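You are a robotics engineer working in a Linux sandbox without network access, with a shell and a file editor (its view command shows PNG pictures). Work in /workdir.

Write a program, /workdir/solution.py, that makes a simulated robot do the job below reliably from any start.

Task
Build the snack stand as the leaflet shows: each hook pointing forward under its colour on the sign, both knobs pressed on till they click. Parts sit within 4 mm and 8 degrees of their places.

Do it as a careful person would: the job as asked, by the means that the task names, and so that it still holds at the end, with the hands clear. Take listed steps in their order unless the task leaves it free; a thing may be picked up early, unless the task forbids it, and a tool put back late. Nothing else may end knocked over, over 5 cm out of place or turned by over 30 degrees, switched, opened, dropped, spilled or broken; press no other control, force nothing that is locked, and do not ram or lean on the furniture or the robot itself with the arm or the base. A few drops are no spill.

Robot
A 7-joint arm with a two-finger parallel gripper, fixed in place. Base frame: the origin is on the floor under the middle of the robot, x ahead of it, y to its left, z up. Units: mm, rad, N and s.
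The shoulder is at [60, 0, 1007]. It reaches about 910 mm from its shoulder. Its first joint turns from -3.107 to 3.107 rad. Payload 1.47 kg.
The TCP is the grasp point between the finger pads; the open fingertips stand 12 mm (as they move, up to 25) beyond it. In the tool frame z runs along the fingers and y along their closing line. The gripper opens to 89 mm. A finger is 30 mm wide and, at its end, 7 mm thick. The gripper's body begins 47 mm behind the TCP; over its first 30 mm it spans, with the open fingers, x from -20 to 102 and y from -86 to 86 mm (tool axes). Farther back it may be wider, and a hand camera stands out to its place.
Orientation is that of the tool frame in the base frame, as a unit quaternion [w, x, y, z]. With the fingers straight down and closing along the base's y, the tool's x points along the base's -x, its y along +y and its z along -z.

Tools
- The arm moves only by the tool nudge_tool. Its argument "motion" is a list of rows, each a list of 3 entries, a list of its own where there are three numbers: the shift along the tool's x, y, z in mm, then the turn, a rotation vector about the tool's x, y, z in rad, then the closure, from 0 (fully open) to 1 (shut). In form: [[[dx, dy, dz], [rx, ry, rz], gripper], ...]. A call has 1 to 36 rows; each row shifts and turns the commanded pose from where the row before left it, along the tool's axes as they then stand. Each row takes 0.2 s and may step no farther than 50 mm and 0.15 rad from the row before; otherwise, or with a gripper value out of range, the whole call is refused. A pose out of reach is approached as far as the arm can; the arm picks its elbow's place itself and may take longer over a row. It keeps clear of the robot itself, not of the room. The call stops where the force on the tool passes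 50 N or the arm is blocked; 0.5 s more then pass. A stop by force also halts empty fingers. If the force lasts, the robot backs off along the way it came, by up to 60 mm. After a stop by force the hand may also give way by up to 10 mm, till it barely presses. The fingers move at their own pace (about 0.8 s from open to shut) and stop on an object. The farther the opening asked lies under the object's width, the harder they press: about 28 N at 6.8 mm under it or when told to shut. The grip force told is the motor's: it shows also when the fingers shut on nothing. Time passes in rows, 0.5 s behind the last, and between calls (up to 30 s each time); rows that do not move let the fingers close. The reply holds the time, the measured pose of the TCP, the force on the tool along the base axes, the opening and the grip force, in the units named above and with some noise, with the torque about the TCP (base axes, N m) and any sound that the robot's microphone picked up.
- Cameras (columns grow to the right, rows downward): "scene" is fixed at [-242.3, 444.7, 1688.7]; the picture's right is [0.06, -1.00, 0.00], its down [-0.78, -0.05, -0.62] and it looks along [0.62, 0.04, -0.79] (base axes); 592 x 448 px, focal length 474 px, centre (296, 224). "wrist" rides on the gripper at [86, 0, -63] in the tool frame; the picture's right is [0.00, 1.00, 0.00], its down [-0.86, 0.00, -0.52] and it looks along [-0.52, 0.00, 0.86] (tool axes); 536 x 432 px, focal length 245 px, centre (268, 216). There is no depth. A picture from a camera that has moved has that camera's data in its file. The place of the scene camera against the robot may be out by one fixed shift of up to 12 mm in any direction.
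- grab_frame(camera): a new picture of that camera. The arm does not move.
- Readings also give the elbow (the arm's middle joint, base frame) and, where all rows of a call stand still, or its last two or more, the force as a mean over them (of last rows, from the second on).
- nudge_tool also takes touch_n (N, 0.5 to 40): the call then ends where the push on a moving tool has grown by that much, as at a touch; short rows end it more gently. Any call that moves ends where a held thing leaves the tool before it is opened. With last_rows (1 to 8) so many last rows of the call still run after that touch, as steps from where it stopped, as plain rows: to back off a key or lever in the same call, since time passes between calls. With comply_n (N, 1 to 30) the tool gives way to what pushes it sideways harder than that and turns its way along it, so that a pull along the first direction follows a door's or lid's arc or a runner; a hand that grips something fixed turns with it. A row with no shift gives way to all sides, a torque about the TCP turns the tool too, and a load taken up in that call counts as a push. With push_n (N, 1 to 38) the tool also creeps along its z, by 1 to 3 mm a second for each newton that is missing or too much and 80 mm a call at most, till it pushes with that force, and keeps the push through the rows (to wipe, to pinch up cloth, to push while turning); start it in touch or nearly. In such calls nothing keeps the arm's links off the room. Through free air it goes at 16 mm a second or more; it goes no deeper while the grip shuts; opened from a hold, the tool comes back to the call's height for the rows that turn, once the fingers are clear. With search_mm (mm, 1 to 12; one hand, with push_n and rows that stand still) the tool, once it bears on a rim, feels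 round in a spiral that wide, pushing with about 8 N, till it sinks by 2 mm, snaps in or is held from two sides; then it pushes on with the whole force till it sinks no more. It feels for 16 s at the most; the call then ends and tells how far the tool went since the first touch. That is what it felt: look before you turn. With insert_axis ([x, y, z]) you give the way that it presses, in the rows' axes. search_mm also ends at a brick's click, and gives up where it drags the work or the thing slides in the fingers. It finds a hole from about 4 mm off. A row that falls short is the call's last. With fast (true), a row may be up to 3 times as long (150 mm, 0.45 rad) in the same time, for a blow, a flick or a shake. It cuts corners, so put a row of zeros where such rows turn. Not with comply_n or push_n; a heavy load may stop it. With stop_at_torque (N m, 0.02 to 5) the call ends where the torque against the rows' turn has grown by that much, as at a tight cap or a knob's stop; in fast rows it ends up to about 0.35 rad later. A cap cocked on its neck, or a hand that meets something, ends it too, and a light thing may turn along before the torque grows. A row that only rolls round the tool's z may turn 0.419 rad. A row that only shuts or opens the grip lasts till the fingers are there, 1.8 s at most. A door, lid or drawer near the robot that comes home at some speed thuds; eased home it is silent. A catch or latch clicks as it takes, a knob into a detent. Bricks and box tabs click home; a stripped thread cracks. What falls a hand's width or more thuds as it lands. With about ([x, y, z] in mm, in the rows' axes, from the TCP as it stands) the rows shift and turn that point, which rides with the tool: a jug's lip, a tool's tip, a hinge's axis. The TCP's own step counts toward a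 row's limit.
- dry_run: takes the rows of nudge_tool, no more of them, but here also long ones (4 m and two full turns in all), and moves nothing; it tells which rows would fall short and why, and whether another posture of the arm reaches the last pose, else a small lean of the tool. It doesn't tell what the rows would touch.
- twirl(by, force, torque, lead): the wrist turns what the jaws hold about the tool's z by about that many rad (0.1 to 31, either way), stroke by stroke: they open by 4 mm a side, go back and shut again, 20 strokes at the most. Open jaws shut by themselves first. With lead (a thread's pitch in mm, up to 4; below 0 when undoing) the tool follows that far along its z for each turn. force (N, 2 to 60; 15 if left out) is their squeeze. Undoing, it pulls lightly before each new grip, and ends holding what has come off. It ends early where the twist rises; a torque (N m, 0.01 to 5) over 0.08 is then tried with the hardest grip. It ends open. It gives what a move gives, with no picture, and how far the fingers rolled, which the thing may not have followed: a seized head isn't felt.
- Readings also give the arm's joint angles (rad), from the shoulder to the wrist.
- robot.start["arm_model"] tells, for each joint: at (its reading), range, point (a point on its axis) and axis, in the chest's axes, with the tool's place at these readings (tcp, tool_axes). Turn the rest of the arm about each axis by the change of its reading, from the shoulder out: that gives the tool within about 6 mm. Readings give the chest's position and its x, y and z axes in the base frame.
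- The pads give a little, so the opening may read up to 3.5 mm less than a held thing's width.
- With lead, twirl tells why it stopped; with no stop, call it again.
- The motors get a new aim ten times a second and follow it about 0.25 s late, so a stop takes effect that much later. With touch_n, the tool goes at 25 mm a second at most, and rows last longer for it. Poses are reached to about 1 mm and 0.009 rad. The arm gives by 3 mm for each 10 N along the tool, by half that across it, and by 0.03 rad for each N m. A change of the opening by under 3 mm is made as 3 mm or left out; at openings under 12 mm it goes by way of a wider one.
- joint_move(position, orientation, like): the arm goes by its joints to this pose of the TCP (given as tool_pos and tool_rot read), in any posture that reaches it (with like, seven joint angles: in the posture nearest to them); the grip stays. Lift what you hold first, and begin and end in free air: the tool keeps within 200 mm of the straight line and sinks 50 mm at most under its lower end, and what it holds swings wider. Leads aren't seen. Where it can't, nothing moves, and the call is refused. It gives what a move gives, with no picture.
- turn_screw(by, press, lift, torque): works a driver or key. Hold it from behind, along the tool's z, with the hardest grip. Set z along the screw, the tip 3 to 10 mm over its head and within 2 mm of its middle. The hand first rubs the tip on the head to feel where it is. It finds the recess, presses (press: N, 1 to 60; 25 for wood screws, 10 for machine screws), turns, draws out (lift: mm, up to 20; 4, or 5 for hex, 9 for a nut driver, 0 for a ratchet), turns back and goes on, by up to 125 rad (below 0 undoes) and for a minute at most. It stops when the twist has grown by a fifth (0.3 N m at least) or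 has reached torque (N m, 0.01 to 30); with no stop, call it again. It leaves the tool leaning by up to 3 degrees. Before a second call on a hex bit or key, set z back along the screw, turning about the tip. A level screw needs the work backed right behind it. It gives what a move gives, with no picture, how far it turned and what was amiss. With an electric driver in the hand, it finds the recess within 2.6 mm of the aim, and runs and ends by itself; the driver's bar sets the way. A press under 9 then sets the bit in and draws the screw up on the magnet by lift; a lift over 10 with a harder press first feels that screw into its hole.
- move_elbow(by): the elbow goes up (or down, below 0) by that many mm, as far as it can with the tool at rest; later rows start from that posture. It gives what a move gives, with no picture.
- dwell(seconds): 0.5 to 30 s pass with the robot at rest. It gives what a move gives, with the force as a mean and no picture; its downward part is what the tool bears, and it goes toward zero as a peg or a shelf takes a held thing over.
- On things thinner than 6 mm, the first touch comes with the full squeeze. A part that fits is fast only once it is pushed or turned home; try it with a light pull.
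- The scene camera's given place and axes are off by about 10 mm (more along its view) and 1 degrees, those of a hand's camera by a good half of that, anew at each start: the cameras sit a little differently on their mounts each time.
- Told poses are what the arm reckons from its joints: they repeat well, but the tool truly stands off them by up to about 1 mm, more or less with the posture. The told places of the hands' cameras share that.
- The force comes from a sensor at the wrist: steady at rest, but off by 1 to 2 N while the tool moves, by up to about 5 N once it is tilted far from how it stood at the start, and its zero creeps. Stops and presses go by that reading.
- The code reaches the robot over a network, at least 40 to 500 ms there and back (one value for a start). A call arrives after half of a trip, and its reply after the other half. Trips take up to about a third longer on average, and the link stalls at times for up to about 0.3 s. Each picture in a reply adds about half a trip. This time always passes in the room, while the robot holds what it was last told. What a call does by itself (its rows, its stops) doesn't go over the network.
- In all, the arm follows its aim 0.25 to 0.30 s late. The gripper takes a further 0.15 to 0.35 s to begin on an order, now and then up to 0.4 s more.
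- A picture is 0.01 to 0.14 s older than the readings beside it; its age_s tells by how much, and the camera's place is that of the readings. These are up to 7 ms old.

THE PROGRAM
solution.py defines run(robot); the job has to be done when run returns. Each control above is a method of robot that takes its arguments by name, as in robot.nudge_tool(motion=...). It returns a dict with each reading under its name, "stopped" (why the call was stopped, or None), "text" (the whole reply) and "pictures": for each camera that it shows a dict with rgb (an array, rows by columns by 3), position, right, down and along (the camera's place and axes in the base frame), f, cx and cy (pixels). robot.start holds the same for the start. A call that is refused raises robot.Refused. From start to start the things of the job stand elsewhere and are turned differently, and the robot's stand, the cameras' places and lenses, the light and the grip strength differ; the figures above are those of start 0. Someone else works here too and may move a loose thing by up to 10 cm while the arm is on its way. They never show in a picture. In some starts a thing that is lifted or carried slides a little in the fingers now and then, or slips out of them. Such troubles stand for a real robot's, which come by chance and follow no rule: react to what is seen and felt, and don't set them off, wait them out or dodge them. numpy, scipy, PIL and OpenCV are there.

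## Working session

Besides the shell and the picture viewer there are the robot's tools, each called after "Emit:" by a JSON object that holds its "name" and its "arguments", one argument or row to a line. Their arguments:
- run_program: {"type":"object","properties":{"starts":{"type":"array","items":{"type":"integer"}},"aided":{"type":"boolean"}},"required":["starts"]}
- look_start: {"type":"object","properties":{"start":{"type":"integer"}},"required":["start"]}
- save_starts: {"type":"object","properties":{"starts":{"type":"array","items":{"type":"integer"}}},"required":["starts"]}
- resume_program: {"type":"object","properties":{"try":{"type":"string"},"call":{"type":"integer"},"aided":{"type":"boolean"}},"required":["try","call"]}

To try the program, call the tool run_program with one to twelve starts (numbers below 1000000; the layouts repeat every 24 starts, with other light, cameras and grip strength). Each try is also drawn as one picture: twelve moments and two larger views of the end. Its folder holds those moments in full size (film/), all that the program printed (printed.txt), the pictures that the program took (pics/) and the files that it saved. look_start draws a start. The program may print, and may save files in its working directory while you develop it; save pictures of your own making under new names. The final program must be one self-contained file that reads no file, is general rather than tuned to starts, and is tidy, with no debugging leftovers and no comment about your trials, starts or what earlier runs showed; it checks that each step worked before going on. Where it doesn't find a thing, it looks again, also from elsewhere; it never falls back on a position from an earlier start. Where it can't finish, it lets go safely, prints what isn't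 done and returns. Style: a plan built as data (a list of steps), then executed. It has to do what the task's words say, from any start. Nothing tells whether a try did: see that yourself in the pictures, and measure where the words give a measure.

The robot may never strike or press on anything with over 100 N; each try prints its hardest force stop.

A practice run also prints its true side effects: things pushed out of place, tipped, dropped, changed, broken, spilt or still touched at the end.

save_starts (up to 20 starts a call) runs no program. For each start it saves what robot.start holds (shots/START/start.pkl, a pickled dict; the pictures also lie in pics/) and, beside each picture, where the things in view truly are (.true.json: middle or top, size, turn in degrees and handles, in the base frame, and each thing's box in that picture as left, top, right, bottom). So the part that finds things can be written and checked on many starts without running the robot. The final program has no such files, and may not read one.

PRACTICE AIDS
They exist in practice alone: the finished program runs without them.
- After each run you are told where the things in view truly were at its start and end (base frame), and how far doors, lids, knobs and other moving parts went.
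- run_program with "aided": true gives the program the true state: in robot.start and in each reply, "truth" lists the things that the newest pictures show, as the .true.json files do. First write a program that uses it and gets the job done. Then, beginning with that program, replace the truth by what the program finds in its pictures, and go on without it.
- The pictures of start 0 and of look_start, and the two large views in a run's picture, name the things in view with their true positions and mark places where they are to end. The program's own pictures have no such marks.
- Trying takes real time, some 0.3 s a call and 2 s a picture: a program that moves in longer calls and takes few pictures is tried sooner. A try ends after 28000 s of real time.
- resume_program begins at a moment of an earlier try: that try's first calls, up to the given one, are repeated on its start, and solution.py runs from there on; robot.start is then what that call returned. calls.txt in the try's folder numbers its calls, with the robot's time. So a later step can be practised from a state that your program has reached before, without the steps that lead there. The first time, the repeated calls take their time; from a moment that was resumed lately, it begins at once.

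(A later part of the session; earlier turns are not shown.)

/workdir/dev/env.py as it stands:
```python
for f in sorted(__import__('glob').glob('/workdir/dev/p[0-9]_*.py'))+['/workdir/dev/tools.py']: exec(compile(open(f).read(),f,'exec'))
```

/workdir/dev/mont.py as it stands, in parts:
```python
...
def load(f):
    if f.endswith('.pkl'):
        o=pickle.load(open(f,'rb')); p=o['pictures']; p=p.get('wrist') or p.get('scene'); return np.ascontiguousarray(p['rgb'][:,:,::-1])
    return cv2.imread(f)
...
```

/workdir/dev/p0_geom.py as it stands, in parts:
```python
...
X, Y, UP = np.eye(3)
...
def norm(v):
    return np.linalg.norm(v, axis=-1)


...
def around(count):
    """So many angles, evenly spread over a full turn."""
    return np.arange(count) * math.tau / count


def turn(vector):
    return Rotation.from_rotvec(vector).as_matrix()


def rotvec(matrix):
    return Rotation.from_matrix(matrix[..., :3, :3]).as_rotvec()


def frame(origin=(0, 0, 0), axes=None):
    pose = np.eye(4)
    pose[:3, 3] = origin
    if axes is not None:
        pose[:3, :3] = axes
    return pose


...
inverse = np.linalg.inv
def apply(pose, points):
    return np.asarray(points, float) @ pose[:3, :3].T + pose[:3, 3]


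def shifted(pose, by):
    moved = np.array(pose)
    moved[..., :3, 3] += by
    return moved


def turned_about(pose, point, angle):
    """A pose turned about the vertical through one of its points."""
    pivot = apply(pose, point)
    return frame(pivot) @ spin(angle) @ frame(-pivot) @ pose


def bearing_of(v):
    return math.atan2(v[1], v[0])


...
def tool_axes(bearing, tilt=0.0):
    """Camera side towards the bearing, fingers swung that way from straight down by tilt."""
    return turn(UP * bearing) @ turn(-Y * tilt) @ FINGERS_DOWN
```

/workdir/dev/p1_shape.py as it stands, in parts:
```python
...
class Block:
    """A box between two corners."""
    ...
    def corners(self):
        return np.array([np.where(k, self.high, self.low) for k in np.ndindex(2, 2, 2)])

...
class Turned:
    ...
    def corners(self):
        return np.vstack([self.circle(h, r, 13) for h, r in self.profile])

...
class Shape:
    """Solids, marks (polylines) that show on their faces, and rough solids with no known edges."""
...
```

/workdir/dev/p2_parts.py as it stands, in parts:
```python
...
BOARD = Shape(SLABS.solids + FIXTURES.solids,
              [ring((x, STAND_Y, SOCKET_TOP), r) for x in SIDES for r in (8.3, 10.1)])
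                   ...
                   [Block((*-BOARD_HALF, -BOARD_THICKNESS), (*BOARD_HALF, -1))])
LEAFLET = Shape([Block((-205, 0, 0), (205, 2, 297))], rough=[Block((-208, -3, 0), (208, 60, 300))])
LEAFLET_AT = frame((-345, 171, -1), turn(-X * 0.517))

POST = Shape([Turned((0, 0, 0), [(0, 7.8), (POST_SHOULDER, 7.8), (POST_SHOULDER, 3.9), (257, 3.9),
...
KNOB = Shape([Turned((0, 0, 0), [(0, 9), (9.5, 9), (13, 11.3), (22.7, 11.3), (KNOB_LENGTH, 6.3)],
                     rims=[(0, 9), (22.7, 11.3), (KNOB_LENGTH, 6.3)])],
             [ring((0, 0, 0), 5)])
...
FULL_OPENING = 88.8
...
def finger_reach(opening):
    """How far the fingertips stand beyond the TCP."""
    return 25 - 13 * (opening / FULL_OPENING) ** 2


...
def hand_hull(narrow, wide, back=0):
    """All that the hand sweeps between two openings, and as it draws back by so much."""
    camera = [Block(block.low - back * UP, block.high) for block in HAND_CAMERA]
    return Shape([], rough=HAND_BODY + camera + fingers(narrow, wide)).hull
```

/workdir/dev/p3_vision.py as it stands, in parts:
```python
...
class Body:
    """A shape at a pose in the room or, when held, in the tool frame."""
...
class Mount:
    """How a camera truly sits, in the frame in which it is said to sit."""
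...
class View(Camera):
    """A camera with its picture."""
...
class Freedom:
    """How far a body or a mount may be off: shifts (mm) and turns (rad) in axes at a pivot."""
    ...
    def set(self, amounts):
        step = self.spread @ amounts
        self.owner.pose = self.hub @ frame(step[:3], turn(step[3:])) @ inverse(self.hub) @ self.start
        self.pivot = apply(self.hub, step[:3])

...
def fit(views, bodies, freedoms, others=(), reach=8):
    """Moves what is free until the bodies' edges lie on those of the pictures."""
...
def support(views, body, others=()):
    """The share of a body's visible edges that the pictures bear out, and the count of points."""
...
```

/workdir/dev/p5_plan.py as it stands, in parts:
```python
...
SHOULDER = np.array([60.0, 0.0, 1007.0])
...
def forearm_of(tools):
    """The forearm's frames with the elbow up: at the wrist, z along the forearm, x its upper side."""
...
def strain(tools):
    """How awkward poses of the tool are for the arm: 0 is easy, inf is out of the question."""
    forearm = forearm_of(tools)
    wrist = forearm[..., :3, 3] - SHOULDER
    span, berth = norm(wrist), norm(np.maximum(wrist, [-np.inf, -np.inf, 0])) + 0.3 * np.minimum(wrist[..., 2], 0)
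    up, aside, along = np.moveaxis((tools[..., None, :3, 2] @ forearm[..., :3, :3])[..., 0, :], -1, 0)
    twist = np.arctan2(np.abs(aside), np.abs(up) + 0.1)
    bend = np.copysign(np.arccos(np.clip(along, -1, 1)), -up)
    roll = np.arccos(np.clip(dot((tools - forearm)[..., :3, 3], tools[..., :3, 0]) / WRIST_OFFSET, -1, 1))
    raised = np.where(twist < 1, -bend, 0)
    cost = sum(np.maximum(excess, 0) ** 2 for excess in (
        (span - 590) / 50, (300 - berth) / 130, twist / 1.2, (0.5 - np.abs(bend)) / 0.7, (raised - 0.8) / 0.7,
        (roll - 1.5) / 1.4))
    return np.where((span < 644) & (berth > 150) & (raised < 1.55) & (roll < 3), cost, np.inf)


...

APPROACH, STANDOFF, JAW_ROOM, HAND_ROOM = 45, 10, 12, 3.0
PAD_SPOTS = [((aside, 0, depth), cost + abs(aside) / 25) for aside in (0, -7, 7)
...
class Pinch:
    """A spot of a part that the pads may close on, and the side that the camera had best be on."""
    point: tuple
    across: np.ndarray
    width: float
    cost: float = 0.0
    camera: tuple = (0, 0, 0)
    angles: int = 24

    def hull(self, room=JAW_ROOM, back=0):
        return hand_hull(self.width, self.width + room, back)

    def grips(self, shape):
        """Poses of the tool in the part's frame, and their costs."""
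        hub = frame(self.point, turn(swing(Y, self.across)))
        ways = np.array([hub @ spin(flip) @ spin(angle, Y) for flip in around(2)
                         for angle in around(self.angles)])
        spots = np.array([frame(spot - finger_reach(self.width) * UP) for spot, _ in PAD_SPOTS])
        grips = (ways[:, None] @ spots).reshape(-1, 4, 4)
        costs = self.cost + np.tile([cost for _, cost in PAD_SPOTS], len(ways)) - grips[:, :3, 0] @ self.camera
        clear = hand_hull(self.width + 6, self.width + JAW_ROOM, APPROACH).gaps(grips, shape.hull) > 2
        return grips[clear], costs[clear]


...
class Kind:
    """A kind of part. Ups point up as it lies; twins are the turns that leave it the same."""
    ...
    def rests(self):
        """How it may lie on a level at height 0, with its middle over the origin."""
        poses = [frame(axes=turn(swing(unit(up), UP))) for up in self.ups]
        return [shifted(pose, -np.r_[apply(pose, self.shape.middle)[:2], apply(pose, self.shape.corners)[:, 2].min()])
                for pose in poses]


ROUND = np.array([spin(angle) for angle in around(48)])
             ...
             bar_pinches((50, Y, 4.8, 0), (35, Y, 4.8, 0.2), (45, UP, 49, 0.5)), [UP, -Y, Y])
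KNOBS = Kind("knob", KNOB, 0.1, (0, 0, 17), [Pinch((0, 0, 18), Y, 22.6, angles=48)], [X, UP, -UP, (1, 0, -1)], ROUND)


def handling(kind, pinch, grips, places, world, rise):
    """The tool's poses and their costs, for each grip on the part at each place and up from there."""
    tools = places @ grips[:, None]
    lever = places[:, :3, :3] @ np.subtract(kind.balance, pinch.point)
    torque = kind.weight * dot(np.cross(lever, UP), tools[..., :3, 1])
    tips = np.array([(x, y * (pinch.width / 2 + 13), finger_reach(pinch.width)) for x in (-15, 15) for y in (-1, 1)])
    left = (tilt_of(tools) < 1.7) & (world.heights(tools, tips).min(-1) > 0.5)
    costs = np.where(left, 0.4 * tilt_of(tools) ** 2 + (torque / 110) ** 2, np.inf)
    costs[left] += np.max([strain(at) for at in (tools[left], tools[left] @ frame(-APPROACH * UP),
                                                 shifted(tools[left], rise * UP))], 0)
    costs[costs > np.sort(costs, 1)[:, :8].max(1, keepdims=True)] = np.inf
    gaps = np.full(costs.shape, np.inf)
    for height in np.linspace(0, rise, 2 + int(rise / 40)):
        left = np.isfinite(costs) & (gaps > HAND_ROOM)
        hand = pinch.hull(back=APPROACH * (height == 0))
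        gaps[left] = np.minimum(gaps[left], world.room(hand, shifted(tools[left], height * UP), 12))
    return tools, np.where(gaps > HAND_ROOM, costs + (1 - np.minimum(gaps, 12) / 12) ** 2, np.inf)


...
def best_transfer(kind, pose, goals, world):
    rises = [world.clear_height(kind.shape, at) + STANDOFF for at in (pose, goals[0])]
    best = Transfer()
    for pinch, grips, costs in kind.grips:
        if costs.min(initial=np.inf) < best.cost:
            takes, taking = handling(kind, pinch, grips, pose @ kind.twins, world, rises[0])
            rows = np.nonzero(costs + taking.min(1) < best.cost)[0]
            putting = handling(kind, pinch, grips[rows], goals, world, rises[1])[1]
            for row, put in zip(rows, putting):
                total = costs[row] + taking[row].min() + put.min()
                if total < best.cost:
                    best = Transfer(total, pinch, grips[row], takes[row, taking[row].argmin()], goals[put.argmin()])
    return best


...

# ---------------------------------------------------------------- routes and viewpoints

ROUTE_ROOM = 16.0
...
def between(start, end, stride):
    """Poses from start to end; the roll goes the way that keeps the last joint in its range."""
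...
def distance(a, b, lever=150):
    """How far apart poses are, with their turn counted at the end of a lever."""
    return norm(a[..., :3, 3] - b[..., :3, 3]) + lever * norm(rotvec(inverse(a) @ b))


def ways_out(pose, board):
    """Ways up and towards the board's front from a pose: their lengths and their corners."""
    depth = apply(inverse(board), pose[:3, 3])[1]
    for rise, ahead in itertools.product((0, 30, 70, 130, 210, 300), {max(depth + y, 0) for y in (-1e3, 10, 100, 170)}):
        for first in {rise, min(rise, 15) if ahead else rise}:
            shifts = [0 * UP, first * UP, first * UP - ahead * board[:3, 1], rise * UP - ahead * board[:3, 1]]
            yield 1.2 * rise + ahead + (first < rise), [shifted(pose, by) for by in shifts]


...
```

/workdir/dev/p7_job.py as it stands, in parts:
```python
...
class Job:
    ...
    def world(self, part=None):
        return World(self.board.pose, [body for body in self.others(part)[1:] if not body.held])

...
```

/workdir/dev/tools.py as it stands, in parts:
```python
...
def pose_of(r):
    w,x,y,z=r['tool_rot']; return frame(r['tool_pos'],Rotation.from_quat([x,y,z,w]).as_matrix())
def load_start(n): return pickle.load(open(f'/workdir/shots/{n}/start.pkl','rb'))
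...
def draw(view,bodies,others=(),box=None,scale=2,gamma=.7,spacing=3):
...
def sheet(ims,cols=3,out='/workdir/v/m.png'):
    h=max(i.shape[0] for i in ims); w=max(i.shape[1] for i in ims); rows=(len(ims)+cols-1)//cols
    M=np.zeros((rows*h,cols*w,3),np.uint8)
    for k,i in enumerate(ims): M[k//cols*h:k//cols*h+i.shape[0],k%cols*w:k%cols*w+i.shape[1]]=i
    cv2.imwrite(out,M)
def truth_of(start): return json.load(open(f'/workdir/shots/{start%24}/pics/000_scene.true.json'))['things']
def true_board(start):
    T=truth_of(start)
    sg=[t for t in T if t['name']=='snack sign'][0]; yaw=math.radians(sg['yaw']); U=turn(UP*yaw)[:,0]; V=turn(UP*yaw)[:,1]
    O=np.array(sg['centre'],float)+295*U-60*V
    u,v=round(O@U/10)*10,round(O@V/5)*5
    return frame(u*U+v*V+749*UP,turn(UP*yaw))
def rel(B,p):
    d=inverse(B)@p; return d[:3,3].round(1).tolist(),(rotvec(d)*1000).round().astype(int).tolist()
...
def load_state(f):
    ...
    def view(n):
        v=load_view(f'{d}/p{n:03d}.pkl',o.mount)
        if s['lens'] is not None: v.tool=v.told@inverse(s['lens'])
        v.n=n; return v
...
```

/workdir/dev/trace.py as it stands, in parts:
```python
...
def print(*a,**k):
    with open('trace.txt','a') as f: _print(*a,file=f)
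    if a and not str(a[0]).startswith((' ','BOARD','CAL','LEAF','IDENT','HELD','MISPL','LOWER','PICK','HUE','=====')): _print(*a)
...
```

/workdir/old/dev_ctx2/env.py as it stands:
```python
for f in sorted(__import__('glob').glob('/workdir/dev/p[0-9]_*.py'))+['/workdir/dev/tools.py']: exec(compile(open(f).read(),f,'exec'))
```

Emit:
{"name": "resume_program", "arguments": {
  "try": "011_start0",
  "call": 329,
  "aided": true
}}

```text
start 0: the program ran to its end; ended at 670 s after 18 calls; force stops 0; side effects: none; picture: runs/017_start0/film.png
truly, at the start (base frame, mm): stand post middle [633.0, 350.0, 880.0], turned -45.0 degrees; stand post middle [696.0, 287.0, 880.0], turned -45.0 degrees; packet hook middle [636.0, 155.0, 778.0], turned -45.0 degrees; packet hook middle [523.0, 268.0, 778.0], turned -45.0 degrees; packet hook middle [579.0, 212.0, 778.0], turned -45.0 degrees; hook rail middle [127.0, 655.0, 760.0], turned 147.0 degrees; snack sign middle [226.0, 686.0, 784.0], turned -45.0 degrees; end knob middle [414.0, 334.0, 760.0], turned 53.0 degrees; end knob middle [453.0, 292.0, 760.0], turned 58.0 degrees
truly, at the end (base frame, mm): stand post middle [375.0, 594.0, 886.0], turned -16.0 degrees; stand post middle [552.0, 417.0, 886.0], turned -30.0 degrees; packet hook middle [375.0, 529.0, 932.0], turned -45.0 degrees; packet hook middle [486.0, 418.0, 933.0], turned -45.0 degrees; hook rail middle [463.0, 506.0, 926.0], turned 135.0 degrees; snack sign middle [464.0, 505.0, 972.0], turned -45.0 degrees; end knob middle [375.0, 594.0, 1022.0], turned -131.0 degrees; stand foot middle [433.0, 476.0, 768.0], turned -45.0 degrees; grey work board middle [392.0, 435.0, 761.0], turned -45.0 degrees; stand leaflet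 middle [341.0, 866.0, 873.0], turned -45.0 degrees; left curtain middle [775.0, 672.0, 1174.0], slid to 644.6 (shut 0.0, open 806.0)
truly, parts that move: left curtain slides from 0 (shut) to 806 (open) mm: 644.6 at the start, 644.6 to 644.6 on the way, 644.6 at the end
[1.5  1.57 1.   0.88 0.49 0.23 0.11 0.16 0.37 0.71  inf  inf  inf  inf  inf  inf  inf  inf  inf  inf  inf  inf  inf  inf  inf  inf  inf  inf  inf  inf  inf  inf  inf  inf 1.73 1.52]
touch height [ 0.27 -0.33  1.03]
```

```bash
cd /workdir; d=$(ls runs | tail -1); grep -v picture runs/$d/trace.txt | sed -e "s/'insert_axis'[^}]*//" | cut -c1-250
```

```text
[1.5  1.57 1.   0.88 0.49 0.23 0.11 0.16 0.37 0.71  inf  inf  inf  inf  inf  inf  inf  inf  inf  inf  inf  inf  inf  inf  inf  inf  inf  inf  inf  inf  inf  inf  inf  inf 1.73 1.52]
  #2 nudge1  t=642.9 p=[350.1, 391.4, 1108.7] F=[0.6, -0.6, -0.6] M=[0.12, 0.04, 0.04] o=0.0/21.1 q=[1.2, -0.3, -0.2, 2.1, -0.2, 0.9, 0.3] ez=1302
  #3 nudge14  t=647.6 p=[369.7, 584.7, 1068.1] F=[1.0, -2.0, -1.9] M=[0.28, -0.15, 0.24] o=0.0/20.9 q=[-1.3, -0.6, 2.2, 2.2, -0.1, -1.0, 0.5] ez=1227
  #4 nudge16 {'touch_n': 3} t=651.0 p=[369.6, 584.4, 1053.3] F=[0.9, -1.7, -1.0] M=[0.29, -0.17, 0.23] o=0.0/22.5 q=[-1.3, -0.7, 2.2, 2.2, -0.0, -1.0, 0.6] ez=1218 stopped in row 13: TOUCH
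touch height [ 0.27 -0.33  1.03]
    snack sign [464.0, 505.0, 972.0] 0 [937.0, 1007.0]
    end knob [375.0, 594.0, 1023.0] 0 [1009.0, 1037.0]
    tool [-122.1, 88.7, 304.7] [-1039, -1352, -1004] tilt 1.534
  #6 nudge10 {'push_n': 10, } t=654.0 p=[370.9, 584.1, 1052.5] F=[0.9, -1.8, 9.3] M=[0.42, -0.25, 0.25] o=0.0/20.8 q=[-1.3, -0.7, 2.2, 2.2, -0.0, -1.0, 0.6] ez=1213
    snack sign [465.0, 505.0, 972.0] 0 [937.0, 1007.0]
    end knob [377.0, 594.0, 1023.0] 1 [1009.0, 1037.0]
    tool [-121.0, 89.4, 303.7] [-1028, -1335, -1010] tilt 1.552
  #8 nudge10 {'push_n': 16, } t=657.1 p=[371.3, 583.6, 1052.1] F=[0.9, -1.9, 15.8] M=[0.46, -0.27, 0.23] o=0.0/22.4 q=[-1.3, -0.7, 2.2, 2.2, -0.0, -1.1, 0.6] ez=1210
    snack sign [465.0, 505.0, 972.0] 0 [937.0, 1007.0]
    end knob [377.0, 594.0, 1023.0] 1 [1009.0, 1037.0]
    tool [-120.3, 89.5, 303.5] [-1024, -1326, -1013] tilt 1.562
  #10 nudge10 {'push_n': 22, } t=660.2 p=[371.5, 583.8, 1050.9] F=[0.5, -2.2, 22.9] M=[0.47, -0.27, 0.22] o=0.0/21.7 q=[-1.3, -0.7, 2.2, 2.2, -0.0, -1.1, 0.6] ez=1207 heard: snap
    snack sign [465.0, 506.0, 972.0] 0 [937.0, 1007.0]
    end knob [378.0, 595.0, 1022.0] 1 [1008.0, 1036.0]
    tool [-120.3, 89.8, 302.4] [-1018, -1317, -1015] tilt 1.572
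    snack sign [465.0, 506.0, 972.0] 0 [937.0, 1007.0]
    end knob [378.0, 595.0, 1022.0] 1 [1008.0, 1036.0]
    tool [-120.3, 89.8, 302.4] [-1018, -1317, -1015] tilt 1.572
  #13 nudge10 {'push_n': 38, } t=663.5 p=[372.5, 583.3, 1051.0] F=[0.4, -2.6, 37.9] M=[0.48, -0.26, 0.23] o=0.0/21.9 q=[-1.3, -0.7, 2.2, 2.1, 0.0, -1.1, 0.6] ez=1203
    snack sign [466.0, 505.0, 972.0] 0 [937.0, 1007.0]
    end knob [379.0, 594.0, 1022.0] 1 [1008.0, 1036.0]
    tool [-119.1, 90.2, 302.1] [-1006, -1299, -1021] tilt 1.592
  #15 nudge10 {'push_n': 1, } t=666.6 p=[370.5, 584.5, 1051.8] F=[1.1, -2.0, 1.3] M=[0.31, -0.17, 0.28] o=0.0/21.9 q=[-1.3, -0.7, 2.2, 2.2, -0.0, -1.0, 0.6] ez=1214
    snack sign [464.0, 506.0, 972.0] 0 [937.0, 1007.0]
    end knob [376.0, 595.0, 1022.0] 0 [1008.0, 1036.0]
    tool [-121.7, 89.5, 303.3] [-1038, -1347, -1005] tilt 1.538
  #17 nudge5  t=669.4 p=[369.9, 584.4, 1069.1] F=[1.0, -1.9, -2.0] M=[0.28, -0.16, 0.24] o=0.0/21.2 q=[-1.3, -0.6, 2.2, 2.2, -0.1, -1.0, 0.6] ez=1224
    snack sign [464.0, 505.0, 972.0] 0 [937.0, 1007.0]
    end knob [375.0, 594.0, 1022.0] 0 [1008.0, 1036.0]
    tool [-122.0, 89.3, 320.4] [-1038, -1347, -1005] tilt 1.538
```

```bash
cd /workdir/dev
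python3 - <<'EOF'
exec(open('env.py').read())
seen=set()
for f in sorted(glob.glob('/workdir/runs/01[01]*/p*.pkl')):
    o=pickle.load(open(f,'rb')); B=true_board(int(f.split('_start')[1].split('/')[0]))
    for t in o.get('truth') or []:
        k=(t['name'],f.split('/')[3])
        if t['name'] not in('stand post','packet hook','hook rail','snack sign','end knob') and k not in seen:
            seen.add(k); print(k,apply(inverse(B),t['centre']).round(),t['size'],t['yaw'],t['tilt'],t['foot_top_z'])
print(apply(LEAFLET_AT,LEAFLET.solids[0].corners()))
EOF
cat /tmp/t3.py; cat t_plan.py
```

```text
('grey work board', '010_start0') [-0. -0. 12.] [880.0, 320.0, 43.0] -45.0 0 [740.0, 783.0]
('stand foot', '010_start0') [-0. 58. 19.] [290.0, 145.0, 38.0] -45.0 0 [749.0, 787.0]
('stand leaflet', '010_start0') [-341.  268.  124.] [420.0, 193.0, 265.0] -45.0 0 [740.0, 1005.0]
__name__='x'; exec(open('/workdir/dev/t_plan.py').read())
for n,k in ((17,8),(5,7),(5,8)):
    B,fixed,parts,seats=setup(n); kind,p=parts[k]; W=World(B,fixed+[q for _,q in parts if q is not p])
    print(n,rel(B,p.pose),apply(inverse(B),p.middle),'axis',B[:3,:3].T@p.pose[:3,2],'minh',W.heights(p.pose,KNOB.corners).min())
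    pinch,grips,costs=kind.grips[0]
    tools,c=handling(kind,pinch,grips,p.pose@kind.twins,W,12)
    print(len(grips),np.isfinite(c).any(1).sum())
    for i in np.argsort(c.min(1)+costs)[:4]: print('   ',round(costs[i],2),c[i].min().round(2),desc(B,tools[i,c[i].argmin()]))
    if n==17:
        ax=p.pose[:3,2]; T=frame(apply(p.pose,(0,0,18))+15*UP,tool_axes(bearing_of(ax)))
        print(strain(T),[ (nm,pinch.hull(back=45).gaps(T,h)) for nm,h in (('leaf',fixed[0].hull),('fix',FIXTURES.hull.at(B)),('slab',SLABS.hull.at(shifted(B,-2*UP))))], FOREARM_HULL.gaps(forearm_of(T),W.hull))
exec(open('/workdir/dev/env.py').read())
def setup(n,flip=0):
    B=true_board(n); T=truth_of(n)
    fixed=[Body(LEAFLET,B@LEAFLET_AT)]
    parts=[(POSTS,Body(POST,B@frame(a))) for a in POSTS_KEPT]
    for t in T:
        if t['name']=='hook rail': parts.append((RAILS,Body(RAIL,frame([*t['centre'][:2],t['centre'][2]-11],turn(UP*math.radians(t['yaw']))))))
    parts+=[(HOOKS,Body(HOOK,B@frame(HOOKS_KEPT[k]))) for k in (2,0,1)]+[(SIGNS,Body(SIGN,B@frame(SIGN_KEPT)))]
    for t in T:
        if t['name']=='end knob':
            A=turn(UP*(math.radians(t['yaw'])+flip))@turn(Y*math.radians(t['tilt'])); parts.append((KNOBS,Body(KNOB,frame(np.array(t['centre'])+.3*UP-A[:,2]*14,A))))
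    seats=[(x,STAND_Y,POST_SEAT) for x in SIDES]+[(0,STAND_Y,RAIL_SEAT)]+[(x,STAND_Y,HOOK_SEAT) for x in FIELDS]+[(0,STAND_Y,SIGN_SEAT)]+[(x,STAND_Y,KNOB_SEAT) for x in SIDES]
    return B,fixed,parts,seats
def desc(B,tool):
    t=inverse(B)@tool; lr=lean_and_roll(tool)
    return f"{t[:3,3].round().astype(int).tolist()} tilt {tilt_of(tool):.2f} roll {lr[3]-bearing_of(B[:3,1]):.1f} s={strain(tool):.1f}"
def show(B,kind,p,tr,W,tag=''):
    put=tr.goal@tr.grip
    r0,r1=W.clear_height(kind.shape,p)+10,W.clear_height(kind.shape,tr.goal)+10
    hull=hand_hull(tr.pinch.width,tr.pinch.width)+kind.shape.hull.at(inverse(tr.grip))
    r=route(shifted(tr.take,r0*UP),shifted(put,r1*UP),hull,W)
    print(f"   {tag}{kind.name} c={tr.cost:.1f} {tr.pinch.point if kind is not KNOBS else ''} | {desc(B,tr.take)} | {desc(B,put)} route {None if r is None else len(r)}")
if __name__=='__main__':
  for n in map(int,sys.argv[1:]):
    B,fixed,parts,seats=setup(n%100,math.pi*(n>=100)); print('START',n,len(parts),B[:3,3].round())
    later=World(B,fixed+[Body(k.shape,B@frame(s)) for (k,_),s in zip(parts,seats) if k is not KNOBS])
    for (kind,p),seat in list(zip(parts,seats))[7:]:
        goals=B@frame(seat)@kind.twins
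        if not (np.abs(apply(inverse(B),p.middle)[:2])<BOARD_HALF-22).all() or best_transfer(kind,p.pose,goals,later).goal is None:
            W=World(B,fixed+[q for _,q in parts if q is not p]); d=best_detour(kind,p.pose,goals,W,later)
            if d.goal is None: print('   EARLY NONE',rel(B,p.pose))
            else: show(B,kind,p.pose,d,W,'early '); p.pose=d.goal
    for (kind,p),seat in zip(parts,seats):
        if kind is KNOBS or (kind in (RAILS,SIGNS) and n<100):
            W=World(B,fixed+[q for _,q in parts if q is not p]); goals=B@frame(seat)@kind.twins
            for _ in range(3):
                tr=best_transfer(kind,p.pose,goals,W)
                if tr.cost>7:
                    d=best_detour(kind,p.pose,goals,W,W,[B@frame(seat)@spin(math.pi)])
                    if d.cost<tr.cost: show(B,kind,p.pose,d,W,'detour '); p.pose=d.goal; continue
                if tr.goal is None: print('   NONE',kind.name,rel(B,p.pose))
                elif tr.cost>1.5: show(B,kind,p.pose,tr,W)
                break
        p.pose=B@frame(seat)Traceback (most recent call last):
  File "<stdin>", line 8, in <module>
KeyError: 'size'
```

```bash
cd /workdir/dev; python3 - <<'EOF'
exec(open('env.py').read())
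ims=[]
for run in ('010_start0','010_start2'):
    f=glob.glob(f'/workdir/runs/{run}/s*_survey.pkl')[0]; s=load_state(f); B=s.board.pose
    vs=[s.view(n) for n in s.raw['overview']]
    L=Body(Shape([Block((-210,0,0),(210,2,303))]),B@frame((-341,171,-8),turn(-X*0.517)))
    fit(vs,[L],[Freedom(L,(5,5,5),(0.03,0.003,0.005))],[s.board],12)
    print(run,rel(B,L.pose),support(vs,L,[s.board]),support(vs,s.leaflet,[s.board]))
    sc=[(support([v],L,[s.board])[1],k) for k,v in enumerate(vs)]
    for _,k in sorted(sc)[-2:]: ims.append(draw(vs[k],[L],[s.board],scale=1.4))
for f in sorted(glob.glob('/workdir/runs/006*/s0.pkl'))+sorted(glob.glob('/workdir/runs/01[01]*/p00[4-9].pkl')):
    o=pickle.load(open(f,'rb')); B=true_board(int(f.split('_start')[1].split('/')[0]))
    print(f,[(apply(inverse(B),t['centre']).round(),t['size']) for t in o.get('truth') or [] if t['name']=='stand leaflet'])
sheet(ims,2)
EOF
```

```text
010_start0 ([-342.0, 172.7, -4.6], [-507, 0, -4]) (np.float64(0.6312587802614767), 54) (np.float64(0.0), 0)
010_start2 ([-351.1, 170.1, -10.6], [-534, 3, 2]) (np.float64(0.5445657992423611), 72) (np.float64(0.0), 0)
/workdir/runs/006_start17/s0.pkl []
/workdir/runs/006_start2/s0.pkl []
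/workdir/runs/006_start5/s0.pkl []
/workdir/runs/010_start0/p004.pkl []
/workdir/runs/010_start0/p006.pkl [(array([-341.,  268.,  124.]), [420.0, 193.0, 265.0])]
/workdir/runs/010_start0/p008.pkl []
/workdir/runs/010_start2/p004.pkl []
/workdir/runs/010_start2/p006.pkl [(array([-350.,  271.,  124.]), [420.0, 193.0, 265.0])]
/workdir/runs/010_start2/p008.pkl []
/workdir/runs/011_start0/p004.pkl []
/workdir/runs/011_start0/p006.pkl [(array([-341.,  268.,  124.]), [420.0, 193.0, 265.0])]
/workdir/runs/011_start0/p008.pkl []
/workdir/runs/011_start2/p004.pkl []
/workdir/runs/011_start2/p006.pkl [(array([-350.,  271.,  124.]), [420.0, 193.0, 265.0])]
/workdir/runs/011_start2/p008.pkl []
```

View /workdir/v/m.png

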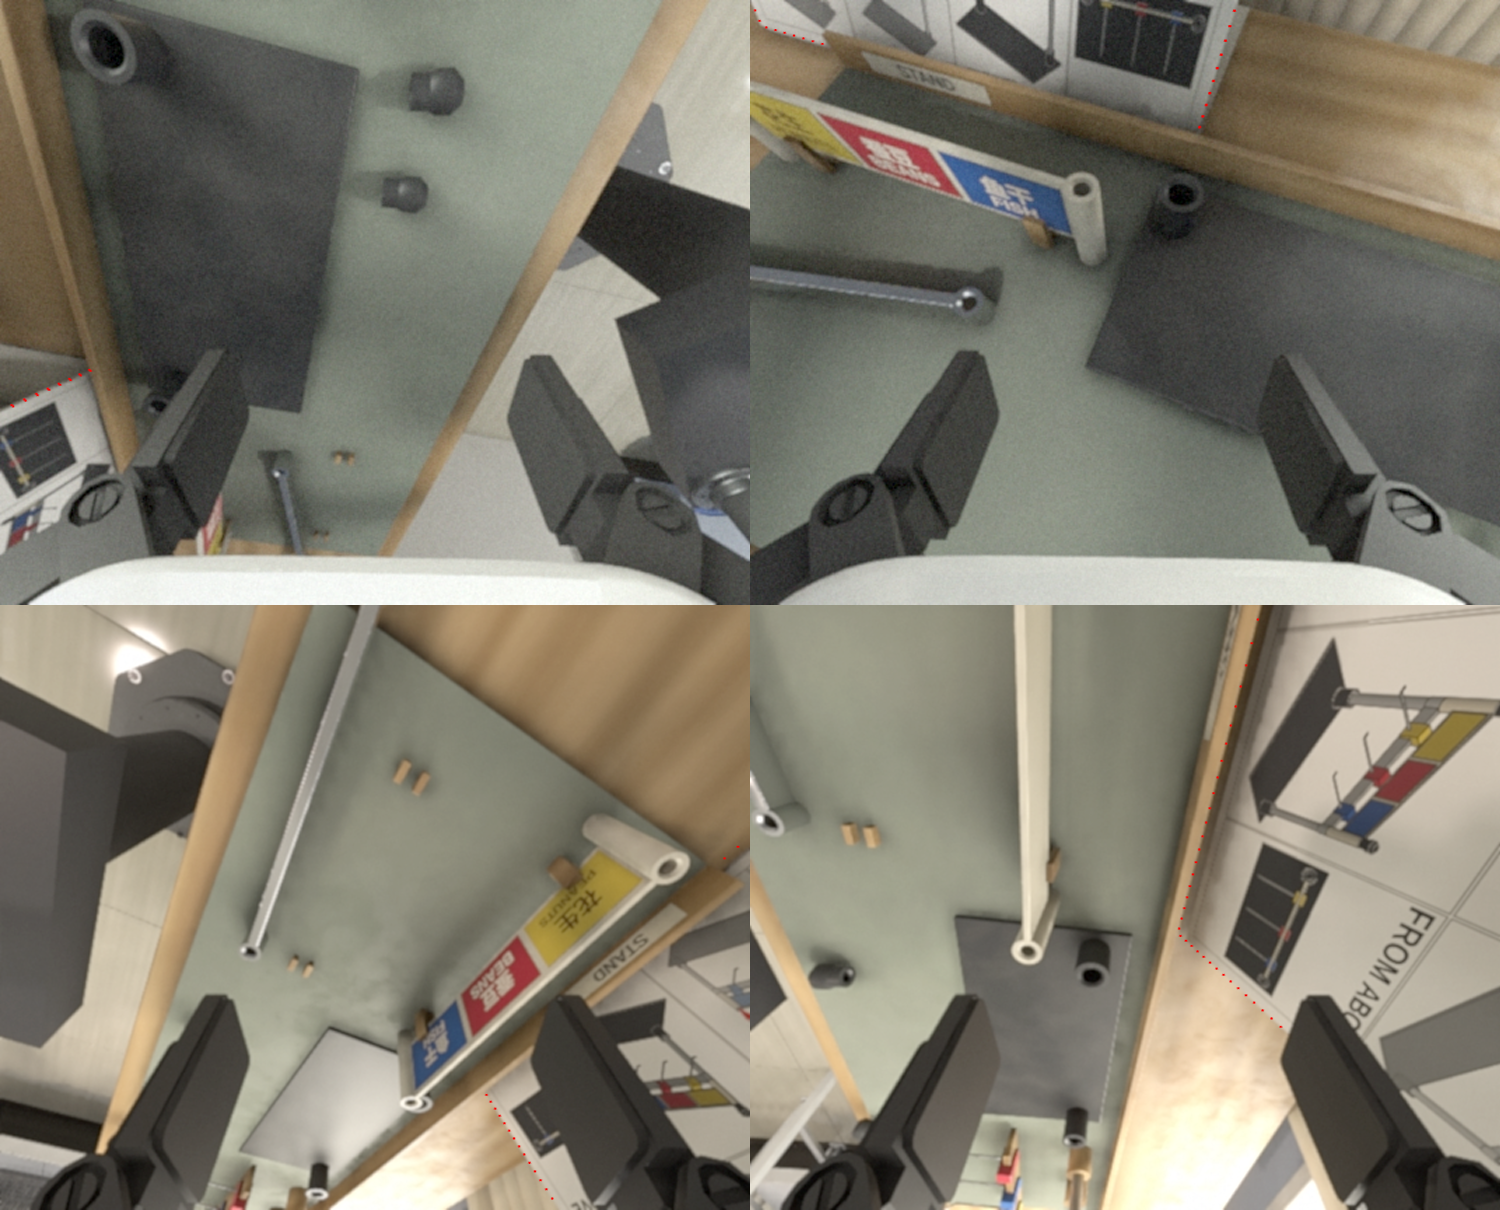

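```bash
cd /workdir/dev; OMP_NUM_THREADS=1 python3 - <<'EOF'
exec(open('env.py').read())
for n in range(24):
    s=load_start(n); B=true_board(n); board=Body(BOARD,B); m=Mount()
    v=View(s['pictures']['scene'],m,pose_of(s),88)
    fit([v],[board],[Freedom(m,[10]*3,[.015]*3)],[],14); fit([v],[board],[Freedom(m,[3]*3,[.004]*3)],[],6)
    L=Body(Shape([Block((-210,0,0),(210,2,303))]),B@frame((-345,172,-8),turn(-X*0.52)))
    fit([v],[L],[Freedom(L,(12,6,0),(0,0,0.02),(0,0,0),B[:3,:3])],[board],14)
    print(n,rel(B,L.pose),'%.2f/%d'%support([v],L,[board]),'board %.2f'%support([v],board)[0],[ (apply(inverse(B),t['centre']).round(),t['yaw']) for t in truth_of(n) if 'leaf' in t['name']])
EOF
```

```text
0 ([-343.5, 175.0, -8.0], [-520, 3, -13]) 0.77/184 board 0.55 []
1 ([-361.4, 176.3, -8.0], [-520, 0, 1]) 0.79/203 board 0.51 []
2 ([-351.2, 175.9, -8.0], [-520, -2, 6]) 0.86/183 board 0.56 []
3 ([-340.8, 169.6, -8.0], [-520, -3, 10]) 0.83/148 board 0.54 []
4 ([-342.3, 171.2, -8.0], [-520, -1, 3]) 0.84/179 board 0.54 []
5 ([-363.6, 174.3, -8.0], [-520, 3, -12]) 0.84/220 board 0.59 []
6 ([-321.0, 175.0, -8.0], [-520, -3, 12]) 0.86/167 board 0.52 []
7 ([-341.0, 170.2, -8.0], [-520, 1, -4]) 0.89/193 board 0.59 []
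8 ([-364.2, 172.4, -8.0], [-520, -3, 10]) 0.58/160 board 0.27 []
9 ([-361.8, 175.6, -8.0], [-520, -3, 10]) 0.60/183 board 0.52 []
10 ([-342.8, 170.3, -8.0], [-520, -1, 4]) 0.87/196 board 0.55 []
11 ([-341.6, 169.7, -8.0], [-520, 1, -4]) 0.85/204 board 0.52 []
12 ([-339.3, 169.4, -8.0], [-520, 1, -4]) 0.87/189 board 0.57 []
13 ([-338.9, 173.0, -8.0], [-520, 2, -7]) 0.90/157 board 0.51 []
14 ([-326.8, 177.0, -8.0], [-520, -4, 16]) 0.85/183 board 0.60 []
15 ([-339.5, 169.8, -8.0], [-520, 1, -3]) 0.86/184 board 0.57 []
16 ([-359.4, 175.8, -8.0], [-520, -6, 21]) 0.81/147 board 0.47 []
17 ([-339.6, 169.4, -8.0], [-520, 1, -3]) 0.90/207 board 0.56 []
18 ([-340.2, 169.6, -8.0], [-520, 0, -2]) 0.86/210 board 0.57 []
19 ([-339.7, 171.4, -8.0], [-520, 2, -7]) 0.84/196 board 0.49 []
20 ([-341.7, 170.2, -8.0], [-520, 1, -5]) 0.77/183 board 0.53 []
21 ([-340.4, 170.4, -8.0], [-520, 2, -7]) 0.67/138 board 0.48 []
22 ([-327.3, 177.1, -8.0], [-520, -1, 6]) 0.87/155 board 0.48 []
23 ([-336.1, 176.8, -8.0], [-520, 3, -13]) 0.69/147 board 0.52 []
```

```bash
cd /workdir/dev; OMP_NUM_THREADS=1 python3 /tmp/t3.py; python3 - <<'EOF'
import json
for n in (5,17,22):
    print(n,[ (t['centre'],t['yaw'],t['tilt'],t['foot_top_z']) for t in json.load(open(f'/workdir/shots/{n}/pics/000_scene.true.json'))['things'] if t['name']=='end knob'])
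EOF
```

```text
17 ([-88.9, 165.9, 2.3], [-975, 1342, 975]) [-84.55 179.18   2.3 ] axis [0.31 0.95 0.  ] minh 0.05729632904172277
1152 0
    0.0 inf [-86, 176, 2] tilt 1.57 roll 2.8 s=1.9
    0.1 inf [-87, 171, 2] tilt 1.57 roll 2.8 s=1.9
    0.3 inf [-88, 169, 2] tilt 1.57 roll 2.8 s=1.9
    0.9 inf [-89, 166, 2] tilt 1.57 roll 2.8 s=1.9
0.2982794389099457 [('leaf', array([-10.58])), ('fix', array([-0.65])), ('slab', array([1.21]))] [20.]
5 ([7.2, -114.7, 11.3], [1872, 590, -1872]) [  -4.24 -122.76   11.3 ] axis [-0.82 -0.57  0.  ] minh 0.057296329041720995
1152 72
    0.3 0.45 [-8, -125, 26] tilt 0.00 roll -1.0 s=0.0
    0.3 0.45 [-8, -125, 26] tilt 0.00 roll -1.0 s=0.0
    0.3 0.73 [-8, -125, 26] tilt 0.00 roll 2.2 s=0.3
    0.3 0.73 [-8, -125, 26] tilt 0.00 roll 2.2 s=0.3
5 ([152.8, -178.6, 14.5], [733, 2190, -334]) [ 161.22 -184.98    5.3 ] axis [ 0.6  -0.45 -0.66] minh 0.10731027970459195
1152 2
    1.18 2.57 [176, -196, 15] tilt 1.24 roll 0.9 s=1.5
    1.18 2.57 [176, -196, 15] tilt 1.24 roll 0.9 s=1.5
    0.28 inf [156, -181, 3] tilt 0.72 roll -2.2 s=1.1
    0.38 inf [153, -179, 7] tilt 0.72 roll -2.2 s=1.1
5 [([338.0, 245.0, 760.0], 170.0, 90, [749.0, 772.0]), ([411.0, 84.0, 754.0], -82.0, 131, [733.0, 776.0])]
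17 [([358.0, 195.0, 760.0], -169.0, 90, [749.0, 772.0]), ([424.0, 586.0, 751.0], 27.0, 90, [740.0, 763.0])]
22 [([312.0, 270.0, 760.0], -32.0, 90, [749.0, 772.0]), ([102.0, 390.0, 752.0], -143.0, 90, [738.0, 765.0])]
```

```bash
cd /workdir/dev; python3 - <<'EOF'
def sub(f,*pairs):
    s=open(f).read()
    for a,b in pairs:
        assert s.count(a)==1,(f,s.count(a),a)
        s=s.replace(a,b)
    open(f,'w').write(s)

sub('p2_parts.py',
("""LEAFLET = Shape([Block((-205, 0, 0), (205, 2, 297))], rough=[Block((-208, -3, 0), (208, 60, 300))])
LEAFLET_AT = frame((-345, 171, -1), turn(-X * 0.517))
""","""LEAFLET = Shape([Block((-210, 0, 0), (210, 2, 303))], rough=[Block((-208, 3, 20), (208, 50, 298))])
LEAFLET_AT = frame((-342, 172, -8), turn(-X * 0.52))
"""))

sub('p5_plan.py',
("APPROACH, STANDOFF, JAW_ROOM, HAND_ROOM = 45, 10, 12, 3.0","APPROACH, STANDOFF, HAND_ROOM, AWKWARD = 45, 10, 3.0, 7.0"),
('''    """A spot of a part that the pads may close on, and the side that the camera had best be on."""
''','''    """A spot of a part that the pads may close on, and the side that the camera had best be on.

    Room is how much wider the fingers open; skew is how far their closing may turn the part.
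    """
'''),
("""    angles: int = 24

    def hull(self, room=JAW_ROOM, back=0):
        return hand_hull(self.width, self.width + room, back)
""","""    angles: int = 24
    room: float = 12
    skew: float = 0.0

    def hull(self, wider=0, back=0):
        return hand_hull(self.width, self.width + self.room + wider, back)
"""),
("hand_hull(self.width + 6, self.width + JAW_ROOM, APPROACH)","hand_hull(self.width + 6, self.width + self.room, APPROACH)"),
("""        return [shifted(pose, -np.r_[apply(pose, self.shape.middle)[:2], apply(pose, self.shape.corners)[:, 2].min()])
                for pose in poses]
""","""        lows = [apply(pose, self.shape.corners)[:, 2].min() for pose in poses]
        return [shifted(pose, -np.r_[apply(pose, self.shape.middle)[:2], low]) for pose, low in zip(poses, lows)]
"""),
("""KNOBS = Kind("knob", KNOB, 0.1, (0, 0, 17), [Pinch((0, 0, 18), Y, 22.6, angles=48)], [X, UP, -UP, (1, 0, -1)], ROUND)
""","""KNOBS = Kind("knob", KNOB, 0.1, (0, 0, 17),
             [Pinch((0, 0, 18), Y, 22.6, cost, angles=48, room=room, skew=skew)
              for cost, room, skew in ((0, 12, 0), (1.5, 7, 0), (2, 12, 0.3), (2, 12, -0.3))],
             [X, UP, -UP, (1, 0, -1)], ROUND)
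"""),
("""    tips = np.array([(x, y * (pinch.width / 2 + 13), finger_reach(pinch.width)) for x in (-15, 15) for y in (-1, 1)])
""","""    spread = (pinch.width + pinch.room) / 2 + 7
    tips = np.array([(x, y, finger_reach(pinch.width)) for x in (-15, 15) for y in (-spread, spread)])
"""),
("""            takes, taking = handling(kind, pinch, grips, pose @ kind.twins, world, rises[0])
""","""            places = turned_about(pose, pinch.point, pinch.skew) @ kind.twins
            takes, taking = handling(kind, pinch, grips, places, world, rises[0])
"""),
("""    for rise, ahead in itertools.product((0, 30, 70, 130, 210, 300), {max(depth + y, 0) for y in (-1e3, 10, 100, 170)}):
""","""    lanes = {0, *(max(depth - y, 0) for y in (-10, -100, -170))}
    for rise, ahead in itertools.product((0, 30, 70, 130, 210, 300), lanes):
"""),
("""    span, berth = norm(wrist), norm(np.maximum(wrist, [-np.inf, -np.inf, 0])) + 0.3 * np.minimum(wrist[..., 2], 0)
""","""    span = norm(wrist)
    berth = norm(np.maximum(wrist, [-np.inf, -np.inf, 0])) + 0.3 * np.minimum(wrist[..., 2], 0)
"""),
("""# ---------------------------------------------------------------- routes and viewpoints
""",'''def pressing_pose(point, world):
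    """The easiest pose, or None, in which the flat side of the shut fingers lies on a point."""
    tools = np.array([frame(point, tool_axes(bearing, math.pi / 2 - 0.03)) @ frame((15, 0, -11))
                      for bearing in around(36)])
    costs = np.maximum(strain(tools), strain(shifted(tools, 15 * UP)))
    costs[world.room(hand_hull(0, 0), tools) < 10] = np.inf
    return tools[costs.argmin()] if np.isfinite(costs.min()) else None


# ---------------------------------------------------------------- routes and viewpoints
'''))
EOF
cat > p6_arm.py <<'EOF'


# ---------------------------------------------------------------- the arm

class Trouble(Exception):
    """A step did not go as it should."""


class FellShort(Trouble):
    """The arm could not take a pose."""


class Missing(Trouble):
    """A search of the whole table was in vain."""


def pose_in(reply):
    w, x, y, z = reply["tool_rot"]
    return frame(reply["tool_pos"], Rotation.from_quat([x, y, z, w]).as_matrix())


def blend(a, b, share):
    step = inverse(a) @ b
    return a @ frame(share * step[:3, 3], turn(share * rotvec(step)))


class Arm:
    """The robot's controls in terms of poses. Aim is the commanded pose, as well as it is known."""

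    def __init__(self, robot):
        self.robot, self.closure, self.clicked = robot, 0.0, False
        self.mount, self.lens, self.bias = Mount(), None, frame()
        self.note(robot.start)

    def note(self, reply):
        self.reply, self.opening, self.joints = reply, reply["opening"], np.array(reply["joint angles"])
        self.aim = self.pose = pose_in(reply) @ self.bias
        self.listen(reply)

    def listen(self, reply):
        sounds = " ".join(line for line in reply["text"].splitlines() if line.startswith("heard"))
        self.clicked |= "snap" in sounds or "click" in sounds

    def nudge(self, steps, **options):
        rows = [[step[:3, 3].tolist(), rotvec(step).tolist(), self.closure] for step in steps]
        try:
            self.note(self.robot.nudge_tool(motion=rows, **options))
        except self.robot.Refused as refusal:
            raise Trouble(str(refusal)) from refusal
        return self.reply["stopped"] or ""

    def run_rows(self, poses, **options):
        """Tells whether the rows ran to their end; only a touch that was asked for may end them early."""
        stopped = self.nudge([inverse(a) @ b for a, b in zip([self.aim, *poses], poses)], **options)
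        if stopped and "as much as was asked" not in stopped:
            raise Trouble(stopped)
        if "out of reach" in self.reply["text"] or (not stopped and distance(self.pose, poses[-1]) > 20):
            raise FellShort("the arm fell short")
        if not stopped:
            self.aim = blend(poses[-1], self.pose, 0.5)
        return not stopped

    def move(self, goal, stride=30.0, **options):
        """Goes to a pose in a straight line; tells whether it got there without a touch."""
        poses = between(self.aim, goal, stride)
        return all(self.run_rows(poses[i:i + 36], **options) for i in range(0, len(poses), 36))

    def rise(self, height, stride, **options):
        return self.move(shifted(self.aim, height * UP), stride, **options)

    def line_up(self, goal, points, tolerance=0.8):
        """Trims the tool's pose till the points (tool frame) stand over their places at the goal."""
        for _ in range(4):
            if norm((apply(self.pose, points) - apply(goal, points))[:, :2]).max() < tolerance:
                break
            self.move(goal, stride=8, touch_n=6)

    def bear_down(self, force):
        """Presses straight down with a force for a while."""
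        self.nudge([frame()] * 12, push_n=force, insert_axis=(-self.pose[2, :3]).tolist())

    def change_posture(self, goal, joints):
        """Goes by the joints to a pose, in the posture nearest to the given one; tells whether it could."""
        goal = goal @ inverse(self.bias)
        x, y, z, w = Rotation.from_matrix(goal[:3, :3]).as_quat()
        try:
            self.note(self.robot.joint_move(position=goal[:3, 3].tolist(), orientation=[w, x, y, z],
                                            like=np.asarray(joints, float).tolist()))
        except self.robot.Refused:
            return False
        return not self.reply["stopped"]

    def swing_to(self, goal):
        """Goes by the joints to a pose, and ends with the elbow up."""
        return self.change_posture(goal, [bearing_of(goal[:3, 3] - SHOULDER), -0.3, 0, 2, 0, 1.3, 0])

    @property
    def twist(self):
        """How far the joints have wound away from the posture with the elbow up."""
        facing = bearing_of(forearm_of(self.pose)[:3, 3] - SHOULDER)
        return np.abs(self.joints[0:5:2] - [facing, 0, 0]).max()

    def straighten(self):
        """Brings a leaning elbow back up in small steps, with the tool nearly at rest."""
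        for _ in range(3):
            if 0.35 < abs(self.joints[2]) < 1.5 and abs(self.joints[5]) > 0.25:
                step = np.clip(self.joints[2], -0.45, 0.45) * np.array([1, 0, -1, 0, 0, 0, 0])
                self.change_posture(self.pose, self.joints + step)

    def set_opening(self, opening):
        closure = float(np.clip(1 - opening / FULL_OPENING, 0, 1))
        if closure != self.closure:
            self.closure = closure
            self.run_rows([self.aim])

    def picture(self, camera, mount):
        reply = self.robot.grab_frame(camera=camera)
        self.listen(reply)
        return View(reply["pictures"][camera], mount, self.pose, self.opening)

    def look(self):
        """A wrist picture. Its told place is finer than the tool's, so the tool's pose follows it."""
        view = self.picture("wrist", self.mount)
        if self.lens is not None:
            view.tool = view.told @ inverse(self.lens)
            change = inverse(self.pose) @ view.tool
            self.pose, self.aim, self.bias = view.tool, self.aim @ change, self.bias @ change
        return view
EOF
python3 - <<'EOF'
import pickle
o=pickle.load(open('/workdir/shots/0/start.pkl','rb')); print(o.keys()); print(repr(o['text'])[:300])
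EOF
grep -n "heard" /workdir/runs/017_start0/trace.txt | cut -c1-50; cat /workdir/runs/017_start0/printed.txt | head
```

```text
dict_keys(['stopped', 'text', 'time_s', 'tool_pos', 'tool_rot', 'ft_force', 'moment', 'opening', 'finger_force', 'joint angles', 'elbow', 'chest position', 'chest axes', 'pictures', 'arm_model'])
'time_s: 0.0\ntool_pos: [463.1, 0.0, 1012.3]\ntool_rot: [0.0, 0.0, 1.0, 0.0]\nft_force: [0.0, 0.0, 0.0]\nmoment: [0.0, 0.0, 0.0]\nopening: 88.7\nfinger_force: 0.1\njoint angles: [1.121, -0.473, -0.948, 2.154, -0.394, 1.3, -2.8]\nelbow: [52.1, -114.1, 1281.8]\nchest position: [0.1, -0.1, 1007.1]\nche
21:  #10 nudge10 {'push_n': 22, 'insert_axis': [-0
[1.5  1.57 1.   0.88 0.49 0.23 0.11 0.16 0.37 0.71  inf  inf  inf  inf  inf  inf  inf  inf  inf  inf  inf  inf  inf  inf  inf  inf  inf  inf  inf  inf  inf  inf  inf  inf 1.73 1.52]
touch height [ 0.27 -0.33  1.03]
```

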